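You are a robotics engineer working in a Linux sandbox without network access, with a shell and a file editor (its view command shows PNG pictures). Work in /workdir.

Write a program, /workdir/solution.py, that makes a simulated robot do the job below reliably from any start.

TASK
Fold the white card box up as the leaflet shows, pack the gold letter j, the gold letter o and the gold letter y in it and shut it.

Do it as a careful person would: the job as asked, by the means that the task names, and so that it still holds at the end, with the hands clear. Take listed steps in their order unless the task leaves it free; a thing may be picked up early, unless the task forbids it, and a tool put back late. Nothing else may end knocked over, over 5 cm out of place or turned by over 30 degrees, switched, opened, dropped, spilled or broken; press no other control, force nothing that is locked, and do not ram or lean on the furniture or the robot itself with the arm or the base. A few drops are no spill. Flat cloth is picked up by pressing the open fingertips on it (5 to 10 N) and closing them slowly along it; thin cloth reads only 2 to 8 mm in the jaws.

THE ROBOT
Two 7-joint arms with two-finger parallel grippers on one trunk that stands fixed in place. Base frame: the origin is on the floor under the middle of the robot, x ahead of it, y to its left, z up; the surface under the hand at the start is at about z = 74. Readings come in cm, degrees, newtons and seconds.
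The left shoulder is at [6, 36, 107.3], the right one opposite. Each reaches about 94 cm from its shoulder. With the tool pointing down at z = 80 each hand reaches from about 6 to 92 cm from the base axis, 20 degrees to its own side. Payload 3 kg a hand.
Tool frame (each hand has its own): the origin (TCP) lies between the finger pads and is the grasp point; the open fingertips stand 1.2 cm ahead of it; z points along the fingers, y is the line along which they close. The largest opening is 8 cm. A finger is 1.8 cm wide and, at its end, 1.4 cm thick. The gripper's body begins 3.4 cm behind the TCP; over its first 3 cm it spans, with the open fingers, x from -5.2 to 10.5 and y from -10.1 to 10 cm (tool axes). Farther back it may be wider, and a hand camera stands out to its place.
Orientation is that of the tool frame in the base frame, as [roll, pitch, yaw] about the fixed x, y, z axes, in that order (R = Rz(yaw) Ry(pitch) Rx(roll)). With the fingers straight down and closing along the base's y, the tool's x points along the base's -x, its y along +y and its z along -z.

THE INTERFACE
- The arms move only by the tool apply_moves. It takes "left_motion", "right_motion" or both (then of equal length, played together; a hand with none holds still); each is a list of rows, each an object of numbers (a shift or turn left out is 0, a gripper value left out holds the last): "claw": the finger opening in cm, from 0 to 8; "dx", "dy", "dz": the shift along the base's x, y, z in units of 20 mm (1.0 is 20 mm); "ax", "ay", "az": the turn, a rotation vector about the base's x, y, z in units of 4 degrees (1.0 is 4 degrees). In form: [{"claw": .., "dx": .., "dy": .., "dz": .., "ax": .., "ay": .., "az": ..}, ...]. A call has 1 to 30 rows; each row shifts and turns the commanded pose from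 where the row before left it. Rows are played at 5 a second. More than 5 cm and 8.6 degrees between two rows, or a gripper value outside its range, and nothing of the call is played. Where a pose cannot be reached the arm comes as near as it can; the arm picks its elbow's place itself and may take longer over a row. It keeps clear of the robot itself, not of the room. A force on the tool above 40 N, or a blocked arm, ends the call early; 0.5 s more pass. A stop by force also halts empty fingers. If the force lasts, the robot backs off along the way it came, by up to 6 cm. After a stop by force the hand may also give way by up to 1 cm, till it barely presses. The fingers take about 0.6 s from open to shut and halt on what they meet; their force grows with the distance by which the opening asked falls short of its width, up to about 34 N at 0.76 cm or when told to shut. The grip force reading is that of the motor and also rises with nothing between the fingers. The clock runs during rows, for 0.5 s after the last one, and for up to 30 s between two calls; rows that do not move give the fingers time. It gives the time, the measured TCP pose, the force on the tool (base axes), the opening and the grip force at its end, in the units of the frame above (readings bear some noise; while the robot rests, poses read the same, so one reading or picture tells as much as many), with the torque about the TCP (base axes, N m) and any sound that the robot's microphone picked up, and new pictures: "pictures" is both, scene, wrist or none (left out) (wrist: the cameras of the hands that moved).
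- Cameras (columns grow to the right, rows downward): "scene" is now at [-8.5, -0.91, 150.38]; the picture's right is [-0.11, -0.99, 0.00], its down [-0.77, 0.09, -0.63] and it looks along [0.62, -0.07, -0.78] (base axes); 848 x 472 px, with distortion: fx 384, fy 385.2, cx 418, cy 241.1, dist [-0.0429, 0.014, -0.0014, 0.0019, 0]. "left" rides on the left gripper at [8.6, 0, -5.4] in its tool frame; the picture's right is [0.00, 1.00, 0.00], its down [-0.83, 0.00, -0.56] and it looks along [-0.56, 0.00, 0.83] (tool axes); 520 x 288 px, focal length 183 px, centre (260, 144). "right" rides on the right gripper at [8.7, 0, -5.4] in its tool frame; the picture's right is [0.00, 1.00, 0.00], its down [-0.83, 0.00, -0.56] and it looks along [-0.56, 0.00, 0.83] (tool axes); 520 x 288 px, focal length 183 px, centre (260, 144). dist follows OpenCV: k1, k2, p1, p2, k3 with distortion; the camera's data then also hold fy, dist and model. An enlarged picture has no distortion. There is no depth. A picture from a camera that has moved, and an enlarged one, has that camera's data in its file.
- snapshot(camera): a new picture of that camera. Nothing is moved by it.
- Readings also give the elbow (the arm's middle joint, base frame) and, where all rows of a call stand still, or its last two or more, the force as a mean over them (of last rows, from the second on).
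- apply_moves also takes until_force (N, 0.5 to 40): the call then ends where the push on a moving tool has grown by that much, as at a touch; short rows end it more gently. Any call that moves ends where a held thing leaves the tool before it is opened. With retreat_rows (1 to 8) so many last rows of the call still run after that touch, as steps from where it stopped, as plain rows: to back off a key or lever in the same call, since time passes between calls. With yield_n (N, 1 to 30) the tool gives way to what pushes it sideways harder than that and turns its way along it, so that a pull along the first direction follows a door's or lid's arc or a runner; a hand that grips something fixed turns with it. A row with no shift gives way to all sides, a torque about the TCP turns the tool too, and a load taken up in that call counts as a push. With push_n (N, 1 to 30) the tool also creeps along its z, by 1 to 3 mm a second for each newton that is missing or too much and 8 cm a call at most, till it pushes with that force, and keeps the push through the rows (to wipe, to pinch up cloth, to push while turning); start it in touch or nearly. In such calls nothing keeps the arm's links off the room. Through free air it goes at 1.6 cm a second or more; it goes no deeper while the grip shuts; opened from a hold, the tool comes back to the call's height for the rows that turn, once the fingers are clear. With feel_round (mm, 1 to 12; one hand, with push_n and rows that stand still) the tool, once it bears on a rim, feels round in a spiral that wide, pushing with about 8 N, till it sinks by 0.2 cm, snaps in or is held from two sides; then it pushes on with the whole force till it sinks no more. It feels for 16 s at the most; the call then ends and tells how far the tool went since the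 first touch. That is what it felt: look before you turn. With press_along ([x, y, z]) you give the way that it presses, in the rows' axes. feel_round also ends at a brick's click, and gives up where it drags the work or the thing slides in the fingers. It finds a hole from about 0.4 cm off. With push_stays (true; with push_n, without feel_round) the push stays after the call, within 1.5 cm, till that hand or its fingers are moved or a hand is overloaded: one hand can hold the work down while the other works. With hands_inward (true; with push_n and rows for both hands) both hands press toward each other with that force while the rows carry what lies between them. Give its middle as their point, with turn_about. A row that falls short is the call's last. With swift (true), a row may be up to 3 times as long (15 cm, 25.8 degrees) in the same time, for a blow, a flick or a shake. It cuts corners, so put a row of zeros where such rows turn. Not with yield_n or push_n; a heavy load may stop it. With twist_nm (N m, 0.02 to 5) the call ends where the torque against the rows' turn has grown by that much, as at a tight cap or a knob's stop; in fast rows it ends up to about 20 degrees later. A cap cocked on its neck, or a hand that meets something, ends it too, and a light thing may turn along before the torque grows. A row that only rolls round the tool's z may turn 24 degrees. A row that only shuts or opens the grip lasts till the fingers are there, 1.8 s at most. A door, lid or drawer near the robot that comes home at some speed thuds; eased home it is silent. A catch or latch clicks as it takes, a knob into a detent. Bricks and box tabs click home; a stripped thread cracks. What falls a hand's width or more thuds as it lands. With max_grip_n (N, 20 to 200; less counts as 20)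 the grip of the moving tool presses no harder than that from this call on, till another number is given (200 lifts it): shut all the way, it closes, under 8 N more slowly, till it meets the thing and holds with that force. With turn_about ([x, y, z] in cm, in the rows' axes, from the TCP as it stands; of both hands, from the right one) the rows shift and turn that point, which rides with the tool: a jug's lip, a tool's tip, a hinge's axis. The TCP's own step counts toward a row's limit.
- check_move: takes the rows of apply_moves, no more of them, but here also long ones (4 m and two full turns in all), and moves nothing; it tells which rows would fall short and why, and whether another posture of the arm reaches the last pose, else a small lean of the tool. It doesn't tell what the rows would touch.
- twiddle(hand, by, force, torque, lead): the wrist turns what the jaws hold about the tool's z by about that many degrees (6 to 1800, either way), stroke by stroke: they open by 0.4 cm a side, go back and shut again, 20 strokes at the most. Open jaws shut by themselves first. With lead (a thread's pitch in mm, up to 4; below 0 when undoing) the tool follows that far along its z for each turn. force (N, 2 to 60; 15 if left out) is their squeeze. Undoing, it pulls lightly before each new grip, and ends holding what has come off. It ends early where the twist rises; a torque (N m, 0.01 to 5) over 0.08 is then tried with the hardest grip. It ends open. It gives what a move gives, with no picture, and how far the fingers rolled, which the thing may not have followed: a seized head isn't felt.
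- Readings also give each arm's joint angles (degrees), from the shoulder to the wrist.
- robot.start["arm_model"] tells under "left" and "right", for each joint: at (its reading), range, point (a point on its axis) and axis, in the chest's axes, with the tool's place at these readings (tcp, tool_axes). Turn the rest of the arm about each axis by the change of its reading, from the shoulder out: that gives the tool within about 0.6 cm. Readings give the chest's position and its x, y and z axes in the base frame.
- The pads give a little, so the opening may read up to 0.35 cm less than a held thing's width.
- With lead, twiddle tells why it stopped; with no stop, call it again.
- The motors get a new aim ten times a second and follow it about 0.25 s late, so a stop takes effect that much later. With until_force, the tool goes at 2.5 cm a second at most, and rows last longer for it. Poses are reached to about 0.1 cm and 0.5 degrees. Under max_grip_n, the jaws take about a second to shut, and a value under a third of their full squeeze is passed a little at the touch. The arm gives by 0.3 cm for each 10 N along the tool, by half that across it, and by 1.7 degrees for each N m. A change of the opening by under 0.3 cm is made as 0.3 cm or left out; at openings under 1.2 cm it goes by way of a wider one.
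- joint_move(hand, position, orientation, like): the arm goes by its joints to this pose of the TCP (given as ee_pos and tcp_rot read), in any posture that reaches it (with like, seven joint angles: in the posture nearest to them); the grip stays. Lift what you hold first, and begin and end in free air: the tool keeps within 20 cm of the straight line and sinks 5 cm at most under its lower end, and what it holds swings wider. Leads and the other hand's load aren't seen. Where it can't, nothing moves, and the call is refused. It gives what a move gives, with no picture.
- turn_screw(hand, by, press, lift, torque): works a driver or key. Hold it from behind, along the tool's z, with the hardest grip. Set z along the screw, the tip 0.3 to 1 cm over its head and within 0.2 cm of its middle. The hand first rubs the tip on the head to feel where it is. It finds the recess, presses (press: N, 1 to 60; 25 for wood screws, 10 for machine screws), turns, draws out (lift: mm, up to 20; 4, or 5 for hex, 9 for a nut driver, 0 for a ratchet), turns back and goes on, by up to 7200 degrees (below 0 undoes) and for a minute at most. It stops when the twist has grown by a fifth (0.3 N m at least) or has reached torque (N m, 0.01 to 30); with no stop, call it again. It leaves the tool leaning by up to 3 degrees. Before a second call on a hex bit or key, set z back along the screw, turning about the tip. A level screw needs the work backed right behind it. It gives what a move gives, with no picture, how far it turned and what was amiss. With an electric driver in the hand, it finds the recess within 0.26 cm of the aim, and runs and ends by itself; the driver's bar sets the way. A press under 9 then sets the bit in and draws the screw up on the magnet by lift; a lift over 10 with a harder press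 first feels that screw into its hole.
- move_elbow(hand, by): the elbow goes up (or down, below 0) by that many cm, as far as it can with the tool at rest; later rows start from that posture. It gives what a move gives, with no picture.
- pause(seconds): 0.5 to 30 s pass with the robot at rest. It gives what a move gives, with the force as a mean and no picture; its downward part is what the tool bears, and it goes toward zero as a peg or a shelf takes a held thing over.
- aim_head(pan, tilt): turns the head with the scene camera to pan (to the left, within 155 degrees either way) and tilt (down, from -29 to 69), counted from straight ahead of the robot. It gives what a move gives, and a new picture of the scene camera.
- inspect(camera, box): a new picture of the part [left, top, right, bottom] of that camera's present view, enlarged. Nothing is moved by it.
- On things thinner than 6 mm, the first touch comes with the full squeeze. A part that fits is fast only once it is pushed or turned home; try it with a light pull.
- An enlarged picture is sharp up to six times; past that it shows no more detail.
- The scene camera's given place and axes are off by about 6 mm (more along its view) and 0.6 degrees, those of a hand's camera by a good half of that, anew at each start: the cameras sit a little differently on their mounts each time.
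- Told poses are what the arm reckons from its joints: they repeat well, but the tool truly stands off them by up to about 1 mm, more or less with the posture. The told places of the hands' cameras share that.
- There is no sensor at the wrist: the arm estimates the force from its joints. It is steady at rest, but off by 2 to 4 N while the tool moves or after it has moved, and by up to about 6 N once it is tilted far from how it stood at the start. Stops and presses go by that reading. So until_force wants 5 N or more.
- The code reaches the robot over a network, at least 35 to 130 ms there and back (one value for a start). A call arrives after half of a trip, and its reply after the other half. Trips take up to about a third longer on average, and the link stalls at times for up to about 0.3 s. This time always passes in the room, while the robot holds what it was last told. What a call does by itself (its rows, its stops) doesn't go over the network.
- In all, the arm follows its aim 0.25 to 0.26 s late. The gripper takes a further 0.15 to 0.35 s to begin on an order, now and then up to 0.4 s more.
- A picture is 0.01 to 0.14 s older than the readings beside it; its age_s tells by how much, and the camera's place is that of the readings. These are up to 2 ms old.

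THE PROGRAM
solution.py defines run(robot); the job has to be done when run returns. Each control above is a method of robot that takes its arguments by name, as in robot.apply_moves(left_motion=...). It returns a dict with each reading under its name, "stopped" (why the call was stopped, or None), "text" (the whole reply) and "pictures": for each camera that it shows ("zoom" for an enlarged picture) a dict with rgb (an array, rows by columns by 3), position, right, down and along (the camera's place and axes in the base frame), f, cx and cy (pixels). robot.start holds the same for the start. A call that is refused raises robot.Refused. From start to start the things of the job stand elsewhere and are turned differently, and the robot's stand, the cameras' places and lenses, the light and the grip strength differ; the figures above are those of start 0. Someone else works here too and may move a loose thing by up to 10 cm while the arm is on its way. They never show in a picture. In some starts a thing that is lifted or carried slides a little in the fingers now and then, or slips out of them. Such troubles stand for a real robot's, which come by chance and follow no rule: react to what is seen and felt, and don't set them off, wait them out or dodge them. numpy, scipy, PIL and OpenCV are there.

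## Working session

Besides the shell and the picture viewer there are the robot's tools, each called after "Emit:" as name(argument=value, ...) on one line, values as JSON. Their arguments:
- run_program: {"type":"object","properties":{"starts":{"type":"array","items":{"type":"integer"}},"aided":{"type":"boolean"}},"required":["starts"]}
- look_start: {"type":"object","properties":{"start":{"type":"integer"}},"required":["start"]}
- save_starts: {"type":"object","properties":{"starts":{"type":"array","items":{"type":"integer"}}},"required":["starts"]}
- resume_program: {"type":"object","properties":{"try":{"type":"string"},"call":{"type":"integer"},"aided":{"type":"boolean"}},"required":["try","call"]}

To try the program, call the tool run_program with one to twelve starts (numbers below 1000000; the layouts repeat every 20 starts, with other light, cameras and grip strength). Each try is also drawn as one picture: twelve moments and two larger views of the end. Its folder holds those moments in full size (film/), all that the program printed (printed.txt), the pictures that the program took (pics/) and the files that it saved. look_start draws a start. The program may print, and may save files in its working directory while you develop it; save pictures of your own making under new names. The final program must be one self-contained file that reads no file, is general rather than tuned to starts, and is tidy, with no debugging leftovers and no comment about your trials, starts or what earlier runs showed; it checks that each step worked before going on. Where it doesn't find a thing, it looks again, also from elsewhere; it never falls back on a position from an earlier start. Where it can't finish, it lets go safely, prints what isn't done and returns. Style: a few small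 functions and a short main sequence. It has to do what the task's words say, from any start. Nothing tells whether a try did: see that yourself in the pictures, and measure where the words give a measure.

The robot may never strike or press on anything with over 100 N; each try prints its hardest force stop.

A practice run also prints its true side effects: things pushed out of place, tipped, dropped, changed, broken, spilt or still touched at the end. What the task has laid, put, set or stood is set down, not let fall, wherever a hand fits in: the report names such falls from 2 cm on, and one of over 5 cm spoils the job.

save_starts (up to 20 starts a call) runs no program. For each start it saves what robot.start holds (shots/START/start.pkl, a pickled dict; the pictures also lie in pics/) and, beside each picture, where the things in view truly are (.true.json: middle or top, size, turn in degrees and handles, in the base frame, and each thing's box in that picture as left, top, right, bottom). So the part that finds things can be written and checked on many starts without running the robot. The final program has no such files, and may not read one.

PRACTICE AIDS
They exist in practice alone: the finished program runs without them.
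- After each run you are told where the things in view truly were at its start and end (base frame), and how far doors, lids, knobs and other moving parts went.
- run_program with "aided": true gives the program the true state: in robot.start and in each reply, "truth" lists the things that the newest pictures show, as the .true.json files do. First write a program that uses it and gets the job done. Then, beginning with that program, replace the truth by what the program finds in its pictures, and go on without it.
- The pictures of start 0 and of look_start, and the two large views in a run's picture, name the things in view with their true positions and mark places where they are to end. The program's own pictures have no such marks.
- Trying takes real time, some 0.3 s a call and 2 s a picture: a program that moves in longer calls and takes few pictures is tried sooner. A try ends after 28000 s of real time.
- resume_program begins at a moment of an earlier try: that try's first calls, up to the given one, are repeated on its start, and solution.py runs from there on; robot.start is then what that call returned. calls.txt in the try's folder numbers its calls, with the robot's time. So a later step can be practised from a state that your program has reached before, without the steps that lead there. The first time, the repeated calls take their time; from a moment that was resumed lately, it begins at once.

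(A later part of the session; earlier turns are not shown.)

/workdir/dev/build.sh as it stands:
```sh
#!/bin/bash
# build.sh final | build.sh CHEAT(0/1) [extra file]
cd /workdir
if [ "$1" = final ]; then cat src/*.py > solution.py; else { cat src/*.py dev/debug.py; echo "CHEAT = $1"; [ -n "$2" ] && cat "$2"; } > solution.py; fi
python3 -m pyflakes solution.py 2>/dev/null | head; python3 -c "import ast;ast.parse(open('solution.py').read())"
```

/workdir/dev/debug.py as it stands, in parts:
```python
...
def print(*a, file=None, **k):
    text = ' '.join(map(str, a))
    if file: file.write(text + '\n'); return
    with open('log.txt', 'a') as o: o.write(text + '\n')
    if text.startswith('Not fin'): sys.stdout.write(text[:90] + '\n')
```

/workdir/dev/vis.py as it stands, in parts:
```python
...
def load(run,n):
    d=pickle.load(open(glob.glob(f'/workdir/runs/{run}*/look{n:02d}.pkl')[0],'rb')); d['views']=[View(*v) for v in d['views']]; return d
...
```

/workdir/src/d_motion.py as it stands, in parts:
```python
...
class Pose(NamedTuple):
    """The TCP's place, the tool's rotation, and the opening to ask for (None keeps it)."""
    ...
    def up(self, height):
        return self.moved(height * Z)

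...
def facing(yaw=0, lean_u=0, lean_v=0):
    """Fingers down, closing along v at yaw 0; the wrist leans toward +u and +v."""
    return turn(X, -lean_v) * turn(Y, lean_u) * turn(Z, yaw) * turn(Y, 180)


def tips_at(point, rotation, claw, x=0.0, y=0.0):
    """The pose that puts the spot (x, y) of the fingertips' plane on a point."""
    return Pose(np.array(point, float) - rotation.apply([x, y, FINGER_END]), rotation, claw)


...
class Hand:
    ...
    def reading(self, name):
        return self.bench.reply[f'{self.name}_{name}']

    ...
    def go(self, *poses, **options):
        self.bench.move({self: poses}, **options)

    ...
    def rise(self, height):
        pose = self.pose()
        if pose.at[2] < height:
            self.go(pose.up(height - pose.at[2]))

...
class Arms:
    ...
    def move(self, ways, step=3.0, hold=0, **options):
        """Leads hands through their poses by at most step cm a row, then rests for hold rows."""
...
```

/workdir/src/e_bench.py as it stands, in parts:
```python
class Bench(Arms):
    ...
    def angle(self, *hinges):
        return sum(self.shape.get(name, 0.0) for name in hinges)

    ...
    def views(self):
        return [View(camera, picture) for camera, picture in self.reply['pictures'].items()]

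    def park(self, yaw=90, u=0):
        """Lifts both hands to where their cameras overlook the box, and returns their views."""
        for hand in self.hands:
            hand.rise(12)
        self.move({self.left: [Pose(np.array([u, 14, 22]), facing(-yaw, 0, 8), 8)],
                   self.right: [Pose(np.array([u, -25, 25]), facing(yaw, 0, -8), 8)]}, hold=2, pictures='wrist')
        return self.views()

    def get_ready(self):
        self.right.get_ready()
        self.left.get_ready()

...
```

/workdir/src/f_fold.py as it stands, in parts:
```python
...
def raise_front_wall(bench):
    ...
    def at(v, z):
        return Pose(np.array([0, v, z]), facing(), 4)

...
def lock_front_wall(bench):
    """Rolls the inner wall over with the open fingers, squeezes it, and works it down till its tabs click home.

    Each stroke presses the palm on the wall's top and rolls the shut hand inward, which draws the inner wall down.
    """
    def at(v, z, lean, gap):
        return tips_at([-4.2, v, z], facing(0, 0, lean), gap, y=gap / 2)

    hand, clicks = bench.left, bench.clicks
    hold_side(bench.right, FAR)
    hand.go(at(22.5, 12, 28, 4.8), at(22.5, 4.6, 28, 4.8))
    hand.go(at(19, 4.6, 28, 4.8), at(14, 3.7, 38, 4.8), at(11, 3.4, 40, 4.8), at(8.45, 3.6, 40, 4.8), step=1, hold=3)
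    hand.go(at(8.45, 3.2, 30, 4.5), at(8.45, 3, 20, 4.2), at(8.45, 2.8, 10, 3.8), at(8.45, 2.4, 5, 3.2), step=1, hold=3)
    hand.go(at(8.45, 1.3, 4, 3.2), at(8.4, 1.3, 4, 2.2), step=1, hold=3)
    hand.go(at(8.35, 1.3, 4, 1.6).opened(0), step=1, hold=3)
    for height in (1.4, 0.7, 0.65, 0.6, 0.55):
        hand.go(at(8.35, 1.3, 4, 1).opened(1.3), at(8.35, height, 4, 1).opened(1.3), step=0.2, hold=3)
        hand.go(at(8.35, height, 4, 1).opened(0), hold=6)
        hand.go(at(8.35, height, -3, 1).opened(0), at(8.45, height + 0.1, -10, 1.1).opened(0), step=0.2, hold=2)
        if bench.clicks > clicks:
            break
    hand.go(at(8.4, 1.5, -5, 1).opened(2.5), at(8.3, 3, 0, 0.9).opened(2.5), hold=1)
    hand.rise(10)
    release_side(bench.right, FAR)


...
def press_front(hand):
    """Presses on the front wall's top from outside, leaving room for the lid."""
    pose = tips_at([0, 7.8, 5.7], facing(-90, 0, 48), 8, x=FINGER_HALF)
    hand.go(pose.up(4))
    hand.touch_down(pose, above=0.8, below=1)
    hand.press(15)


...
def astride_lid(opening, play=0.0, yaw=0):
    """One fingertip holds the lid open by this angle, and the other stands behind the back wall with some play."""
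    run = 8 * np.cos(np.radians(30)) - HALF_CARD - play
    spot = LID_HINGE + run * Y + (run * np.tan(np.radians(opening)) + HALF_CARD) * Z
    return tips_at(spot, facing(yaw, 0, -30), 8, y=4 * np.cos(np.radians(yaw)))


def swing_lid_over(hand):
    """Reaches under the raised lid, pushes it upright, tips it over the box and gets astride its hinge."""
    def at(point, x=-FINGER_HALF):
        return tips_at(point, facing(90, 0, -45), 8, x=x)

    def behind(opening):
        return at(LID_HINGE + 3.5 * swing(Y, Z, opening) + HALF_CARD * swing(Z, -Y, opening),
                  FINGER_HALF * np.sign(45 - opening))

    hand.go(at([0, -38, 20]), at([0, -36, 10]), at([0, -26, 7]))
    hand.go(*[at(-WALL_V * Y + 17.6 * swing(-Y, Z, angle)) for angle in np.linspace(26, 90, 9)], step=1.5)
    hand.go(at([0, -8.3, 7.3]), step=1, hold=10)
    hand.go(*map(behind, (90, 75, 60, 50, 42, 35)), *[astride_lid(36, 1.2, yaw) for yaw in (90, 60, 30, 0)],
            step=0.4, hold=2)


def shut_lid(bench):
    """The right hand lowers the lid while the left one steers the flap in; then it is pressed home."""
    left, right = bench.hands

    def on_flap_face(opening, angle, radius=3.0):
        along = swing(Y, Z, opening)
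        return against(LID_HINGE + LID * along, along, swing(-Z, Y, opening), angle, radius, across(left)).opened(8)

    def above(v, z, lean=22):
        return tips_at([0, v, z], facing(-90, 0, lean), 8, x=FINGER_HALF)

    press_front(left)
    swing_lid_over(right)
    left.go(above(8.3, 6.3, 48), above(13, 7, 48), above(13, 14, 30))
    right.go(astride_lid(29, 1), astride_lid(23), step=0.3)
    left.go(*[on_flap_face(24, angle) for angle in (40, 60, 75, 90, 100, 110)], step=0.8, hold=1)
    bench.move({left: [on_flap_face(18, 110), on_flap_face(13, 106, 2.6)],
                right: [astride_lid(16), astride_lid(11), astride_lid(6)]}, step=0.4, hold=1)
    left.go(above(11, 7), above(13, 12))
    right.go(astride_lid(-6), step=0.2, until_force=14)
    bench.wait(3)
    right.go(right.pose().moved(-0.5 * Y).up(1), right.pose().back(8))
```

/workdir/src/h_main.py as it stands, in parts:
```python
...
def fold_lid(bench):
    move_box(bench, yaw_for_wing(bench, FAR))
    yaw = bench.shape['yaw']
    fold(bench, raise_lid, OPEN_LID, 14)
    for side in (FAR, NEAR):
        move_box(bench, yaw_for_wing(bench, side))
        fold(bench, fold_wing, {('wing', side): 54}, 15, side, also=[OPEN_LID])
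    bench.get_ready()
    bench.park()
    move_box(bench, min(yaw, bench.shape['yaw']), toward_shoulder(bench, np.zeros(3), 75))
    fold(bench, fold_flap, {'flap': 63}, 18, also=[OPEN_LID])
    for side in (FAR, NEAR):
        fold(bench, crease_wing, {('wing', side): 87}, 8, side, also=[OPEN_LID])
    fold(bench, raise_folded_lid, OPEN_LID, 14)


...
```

```bash
cd /workdir
for s in 32 35 30 24; do echo == $s; grep "park:466" runs/072_start$s/trace.txt | sed -E 's/^([0-9]+).*q\[([^]]*)\].*q\[([^]]*)\]/\1 L \2 | R \3/' | tr -s ' ' | awk 'NR%2==0' | head -16; done; python3 dev/log.py 072 all 32 | cut -c1-250; python3 - <<'EOF'
import pickle
s=pickle.load(open('/workdir/shots/0/start.pkl','rb'))
for h in ('left','right'): print([j['range'] for j in s['arm_model'][h]['joints']] if 'joints' in s['arm_model'][h] else s['arm_model'][h])
EOF
```

```text
== 32
11 L -36 72 95 123 -72 76 -83 | R -108 82 109 144 -64 89 -131
18 L -37 62 94 128 -66 68 -1 | R -121 71 112 152 -55 79 -58
47 L -37 60 93 128 -64 66 -2 | R -20 -26 7 156 14 53 -113
69 L -37 57 92 128 -62 63 -2 | R -14 -25 1 155 11 53 -111
93 L -37 55 92 128 -60 62 -3 | R -47 -30 34 154 28 58 -125
117 L -37 54 91 128 -59 62 -3 | R -144 37 130 153 -24 56 -85
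147 L -37 52 91 129 -58 60 -2 | R -140 38 126 152 -26 57 -84
163 L -33 65 94 126 -66 71 -8 | R -138 83 119 164 -54 86 -52
175 L -34 63 94 128 -66 69 -6 | R -135 86 117 162 -56 89 -52
187 L -33 60 93 128 -63 66 -6 | R -136 82 117 161 -54 86 -56
203 L -32 63 94 128 -66 69 -3 | R -134 83 117 160 -56 88 -57
215 L -33 60 93 128 -64 66 -2 | R -134 80 116 159 -55 85 -59
== 35
11 L -50 77 97 123 -72 81 -103 | R -91 80 107 142 -66 86 -110
18 L -56 68 97 134 -66 72 -19 | R -102 70 112 152 -58 76 -34
47 L -56 66 97 134 -65 71 -20 | R -103 68 112 151 -56 74 -35
69 L -57 63 97 134 -63 69 -20 | R -103 64 112 151 -54 72 -38
93 L -57 62 96 134 -62 68 -21 | R -104 64 112 151 -53 71 -38
117 L -57 61 96 134 -61 66 -22 | R -106 62 114 152 -52 69 -38
146 L -56 62 96 133 -62 68 -21 | R -106 60 114 152 -50 68 -39
188 L -58 60 97 135 -61 66 -20 | R -107 60 114 152 -50 67 -41
208 L -61 60 101 142 -64 64 6 | R -88 55 102 135 -49 69 -62
233 L -61 58 101 143 -63 62 6 | R -107 19 114 138 -12 52 -90
243 L -57 60 96 134 -61 66 -20 | R -99 75 110 150 -61 80 -34
255 L -60 58 96 135 -59 65 -23 | R -98 73 111 150 -60 78 -32
267 L -57 55 96 135 -57 63 -21 | R -100 73 110 150 -60 78 -36
== 30
11 L -10 74 82 70 -68 82 -105 | R -60 77 94 83 -70 93 -153
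18 L -18 65 80 90 -63 73 -17 | R -78 70 94 105 -62 85 -68
47 L -17 61 76 91 -58 70 -18 | R -78 67 92 105 -60 83 -70
69 L -16 61 75 90 -57 70 -18 | R -76 67 91 103 -59 82 -72
93 L -17 59 74 91 -56 69 -18 | R -77 66 91 104 -59 82 -71
117 L -15 57 72 91 -53 66 -19 | R -76 65 90 104 -58 82 -72
146 L -15 56 71 91 -51 66 -19 | R -76 65 90 103 -58 82 -72
171 L -7 56 62 78 -44 69 -42 | R -88 62 94 117 -57 76 -56
201 L -6 55 60 78 -42 68 -44 | R -88 56 91 117 -52 72 -59
217 L -12 71 81 76 -65 80 -36 | R -87 70 97 116 -63 82 -53
238 L -24 67 83 94 -63 75 -32 | R -92 63 98 126 -57 75 -50
270 L -24 66 82 93 -62 75 -33 | R -93 60 98 127 -55 72 -51
300 L -20 52 70 96 -46 64 -35 | R -90 53 94 124 -49 69 -59
362 L -6 36 47 97 -22 54 -49 | R -91 49 93 124 -46 66 -60
383 L -21 50 68 97 -44 62 -37 | R -90 50 93 124 -47 67 -58
404 L -19 47 65 97 -40 61 -41 | R -90 52 94 125 -49 68 -56
== 24
11 L -48 77 94 110 -72 82 -108 | R -67 79 100 117 -70 87 -119
18 L -58 67 95 128 -66 72 -22 | R -82 70 103 135 -62 78 -36
47 L -58 65 94 128 -64 70 -23 | R -82 67 103 135 -60 76 -37
69 L -58 63 94 128 -63 69 -23 | R -82 64 101 134 -58 73 -40
91 L -58 61 93 128 -62 68 -23 | R -81 61 100 133 -56 72 -42
115 L -58 60 93 128 -61 67 -24 | R -82 61 101 133 -56 72 -42
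139 L -58 60 93 128 -60 67 -24 | R -82 59 100 132 -55 70 -43
168 L -57 61 93 127 -61 68 -23 | R -83 56 100 133 -53 68 -45
204 L -56 56 91 126 -57 64 -24 | R -83 54 98 132 -51 67 -48
216 L -59 53 92 130 -56 61 -21 | R -83 53 99 132 -50 66 -50
32
12 t34 survey z75.17 a210  mv 1.6,-0.6,-0 err -0.04 -0.18 0.1  search -1.5,0.5,0 search -1.6,0.6,0
18 t48 look a202  mv 0.0,0.1,-0 err -0.02 -0.07 0.2 
32 t78 lift_side a196 sF=27 mv -0.1,0.1,-0 err 0.04 -0.10 0.1 
47 t111 lift_side a193 sN=28 mv 0.1,0.1,-0 err -0.02 -0.09 0.2 
58 t142 stand_side a180 sN=85 mv 0.3,0.1,1 err 0.01 -0.06 -0.0 eNb:0/-6 rF17@stand_side:586
69 t173 stand_side a171 sF=85 mv -0.2,0.1,-1 err 0.06 -0.16 0.5 eNb:-0/-6 rF13@stand_side:586
81 t202 fold_ear a198 eNf=89 mv 0.1,-0.0,-0 err 0.03 0.01 0.5 eNb:0/-6
93 t231 fold_ear a243 eNb=88 mv 0.1,-0.0,0 err -0.05 -0.07 -0.0 
105 t260 fold_ear a281 eFf=86 mv 0.1,-0.0,1 err -0.01 -0.11 -0.3 
117 t290 fold_ear a287 eFb=84 mv 0.1,0.1,0 err 0.04 -0.07 -0.0 
133 t324 lift_inner_wall a289 front=0 rim=29 inner=4 mv -0.0,-0.1,0 err 0.03 0.04 0.4 
151 t366 raise_front_wall a-87 front=19 rim=36 inner=6 mv -2.8,-1.1,-11 err -1.94 0.14 -0.4 front:27/19 rim:20/36 sF:92/85 sN:90/85 raise_front_wall:651 left   row 9 (row 9: the arm would meet the other arm; short by 0.5 cm and 0.0 degrees) raise_fro
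While trying to lock front wall: stopped in row 15 (left hand): the force on the tool passed its limit at 46 N (the readings are from after the stop); the commanded pose is now the measured one
167 t403 lock_front_wall a-216 front=21 rim=54 inner=5 mv 0.9,-4.4,4 err -0.06 4.33 -3.2 front:93/21 rim:69/54 inner:99/5 sF:91/85 lock_front_wall:668 stopped in row 15 (left hand): the force on the tool passed it search -1.1,6.6,-1
While trying to raise lid: the fingers missed the front wall
179 t431 raise_lid a-149 back=0 lid=-0 mv -0.2,-5.8,1 err 1.13 5.25 0.1 front:91/15 rim:69/54 inner:99/5 lid:-12/-0 search -6.4,6.9,8
While trying to raise lid: the fingers missed the front wall
191 t460 raise_lid a-141 back=-0 lid=0 mv 0.3,-9.7,2 err 0.42 9.29 -0.4 front:93/8 rim:68/40 inner:97/3 search -0.8,9.2,-1
While trying to raise lid: the fingers missed the flap
207 t496 raise_lid a-168 back=-0 lid=0 mv 0.1,-7.6,-1 err 1.01 7.55 1.8 front:93/8 rim:68/52 inner:98/4 lid:-6/0 lF16@hold_front:688 search -6.7,8.0,9
While trying to raise lid: the fingers missed the front wall
219 t524 raise_lid a-178 back=-0 lid=0 mv -0.3,-6.1,1 err 0.59 5.43 1.1 front:89/14 rim:68/53 inner:98/6 lid:-16/0 search -1.4,7.0,-0
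Not finished: could not raise lid
{'at': [4.59, -4.25, 4.16, 125.98, 0.35, 58.3, 8.57], 'range': [[-164.0, 164.0], [-99.0, 99.0], [-164.0, 164.0], [6.0, 174.0], [-164.0, 164.0], [-33.0, 179.0], [-209.0, 119.0]], 'point': [[6.0, 36.0, 0.0], [6.0, 36.0, 0.0], [3.66, 36.19, 31.51], [11.79, 34.93, 32.12], [48.37, 29.38, 18.94], [48.37, 29.38, 18.94], [57.07, 28.08, 8.24]], 'axis': [[0.0, 0.0, -1.0], [0.08, 0.9968, 0.0], [0.0739, -0.0059, -0.9972], [0.152, 0.9884, 0.0054], [-0.841, 0.1265, 0.526], [0.1488, 0.9889, 0.0002], [0.0006, -0.0003, 1.0]], 'slides': [False, False, False, False, False, False, False], 'tcp': [57.06, 28.08, -1.76], 'tool_axes': [[-1.0, -0.0002, 0.0006], [-0.0002, 1.0, 0.0003], [-0.0006, 0.0003, -1.0]]}
{'at': [16.72, -12.68, 7.42, 131.95, 1.87, 60.55, 23.02], 'range': [[-164.0, 164.0], [-99.0, 99.0], [-164.0, 164.0], [6.0, 174.0], [-164.0, 164.0], [-33.0, 179.0], [-209.0, 119.0]], 'point': [[6.0, -36.0, 0.0], [6.0, -36.0, 0.0], [-0.64, -38.0, 30.83], [6.7, -34.68, 32.63], [41.11, -19.75, 20.99], [41.11, -19.75, 20.99], [49.22, -16.3, 10.3]], 'axis': [[0.0, 0.0, 1.0], [-0.2877, 0.9577, 0.0], [-0.2102, -0.0631, 0.9756], [-0.4059, 0.9135, -0.0283], [0.802, 0.3411, -0.4903], [-0.3914, 0.9202, 0.0001], [0.0014, 0.0007, -1.0]], 'slides': [False, False, False, False, False, False, False], 'tcp': [49.24, -16.29, 0.3], 'tool_axes': [[-1.0, -0.0003, -0.0014], [-0.0003, 1.0, 0.0007], [0.0014, 0.0007, -1.0]]}
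```

```bash
cd /workdir; python3 - <<'EOF'
def sub(p,a,b,n=1):
    s=open(p).read(); assert s.count(a)>=1,(p,a); open(p,'w').write(s.replace(a,b) if n==0 else s.replace(a,b,n))
sub('src/e_bench.py','''        """Lifts both hands to where their cameras overlook the box, and returns their views."""
        for hand in self.hands:
            hand.rise(12)
        self.move({self.left: [Pose(np.array([u, 14, 22]), facing(-yaw, 0, 8), 8)],
                   self.right: [Pose(np.array([u, -25, 25]), facing(yaw, 0, -8), 8)]}, hold=2, pictures='wrist')
        return self.views()
''','''        """Lifts both hands, elbows out, to where their cameras overlook the box, and returns their views."""
        lookouts = {self.left: [Pose(np.array([u, 14, 22]), facing(-yaw, 0, 8), 8)],
                    self.right: [Pose(np.array([u, -25, 25]), facing(yaw, 0, -8), 8)]}
        for hand in self.hands:
            hand.rise(12)
        self.move(lookouts, hold=2, pictures='wrist')
        if min(hand.reading('joint angles')[1] for hand in self.hands) < 48:
            self.get_ready()
            self.move(lookouts, hold=2, pictures='wrist')
        return self.views()
''')
sub('src/h_main.py','''    bench.get_ready()
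    bench.park()
''','')
sub('src/f_fold.py','return Pose(np.array([0, v, z]), facing(), 4)','return Pose(np.array([0, v, z]), facing(-180), 4)')
sub('src/f_fold.py','facing(0, 0, lean), gap, y=gap / 2)','facing(-180, 0, lean), gap, y=-gap / 2)')
sub('src/f_fold.py','astride_lid(36, 1.2, yaw)','astride_lid(36, 0.7, yaw)')
sub('src/f_fold.py','astride_lid(29, 1), astride_lid(23)','astride_lid(29, 0.7), astride_lid(23)')
EOF
python3 dev/fake2.py 10 12 16 3 15 6 13 4 2>&1 | cut -c1-400
```

```text
10 (68,-20) arms 0.1@lock_front_wallhh 1.1@parkha 1.4@parkhh | leaf 1.1@pull_closerr | reach 1.0@fold_earl | joint -4.2@shut_lidr2 -3.1@shut_lidl2 1.9@lock_front_walll2 2.2@raise_folded_lidl2
12 (43,-17) arms 0.1@lock_front_wallhh 1.4@parkhh | leaf 1.2@pull_closerr | reach 15.7@fold_earl | joint -0.5@fold_wingr2 2.6@fold_earr4 2.8@stand_sider4 3.9@parkr4
16 (68,-10) arms 0.1@lock_front_wallhh 1.4@parkhh | leaf 1.1@pull_closerr | reach 2.9@lift_sider | joint -4.1@raise_folded_lidl2 -4.1@shut_lidl2 -2.6@lock_front_walll2 -1.1@parkl2 -0.7@shut_lidr2
3 (63,-24) arms 0.1@lock_front_wallhh 1.4@parkhh | leaf 1.1@pull_closerr | reach 1.7@fold_wingr | joint -3.4@shut_lidr2 1.7@fold_wingr2 3.6@lock_front_walll2 3.8@shut_lidl2
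15 (47,-6) arms 0.1@lock_front_wallhh 1.4@parkhh | leaf 1.2@pull_closerr | reach 14.9@lift_sider | joint -26.7@shut_lidr2 -25.0@parkr2 -0.5@lock_front_walll2 0.2@raise_folded_lidl2 0.3@shut_lidl2
6 (45,-11) arms 0.1@lock_front_wallhh 1.4@parkhh | leaf 1.2@pull_closerr | reach 17.5@fold_earl | joint -23.3@shut_lidr2 -22.1@parkr2 3.2@raise_folded_lidl2 3.6@shut_lidl2 4.0@lock_front_walll2
13 (61,-21) arms 0.1@lock_front_wallhh 1.4@parkhh | leaf 1.1@pull_closerr | reach 3.4@fold_earl | joint -4.4@shut_lidr2 -0.8@shut_lidl2 0.0@lock_front_walll2 0.9@raise_folded_lidl2
4 (57,-2) arms 0.1@lock_front_wallhh 1.4@parkhh | leaf 1.1@pull_closerr | reach 7.8@lift_sider | joint -2.1@lock_front_walll2 -0.4@raise_folded_lidl2 -0.4@shut_lidl2 1.2@shut_lidr2 1.9@parkl2
```

```bash
cd /workdir; python3 - <<'EOF'
def sub(p,a,b,n=1):
    s=open(p).read(); assert s.count(a)>=1,(p,a); open(p,'w').write(s.replace(a,b) if n==0 else s.replace(a,b,n))
sub('src/f_fold.py','tips_at([-4.2, v, z], facing(-180, 0, lean)','tips_at([-4.7, v, z], facing(-180, 0, lean)')
sub('src/f_fold.py','''    press_front(left)
    swing_lid_over(right)
    left.go(above(8.3, 6.3, 48), above(13, 7, 48), above(13, 14, 30))
    right.go(astride_lid(29, 0.7), astride_lid(23), step=0.3)
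''','''    if bench.angle('back', 'lid') < 130:
        press_front(left)
        swing_lid_over(right)
        left.go(above(8.3, 6.3, 48), above(13, 7, 48))
    else:
        right.go(astride_lid(36, 0.7).up(8))
    left.go(above(13, 14, 30))
    right.go(astride_lid(29, 0.7), astride_lid(23), step=0.3)
''')
sub('src/f_fold.py','(1.4, 0.7, 0.65, 0.6, 0.55)','(1.4, 0.85, 0.75, 0.7, 0.65, 0.6)')
EOF
dev/build.sh 0; nproc
```

```text
2
```

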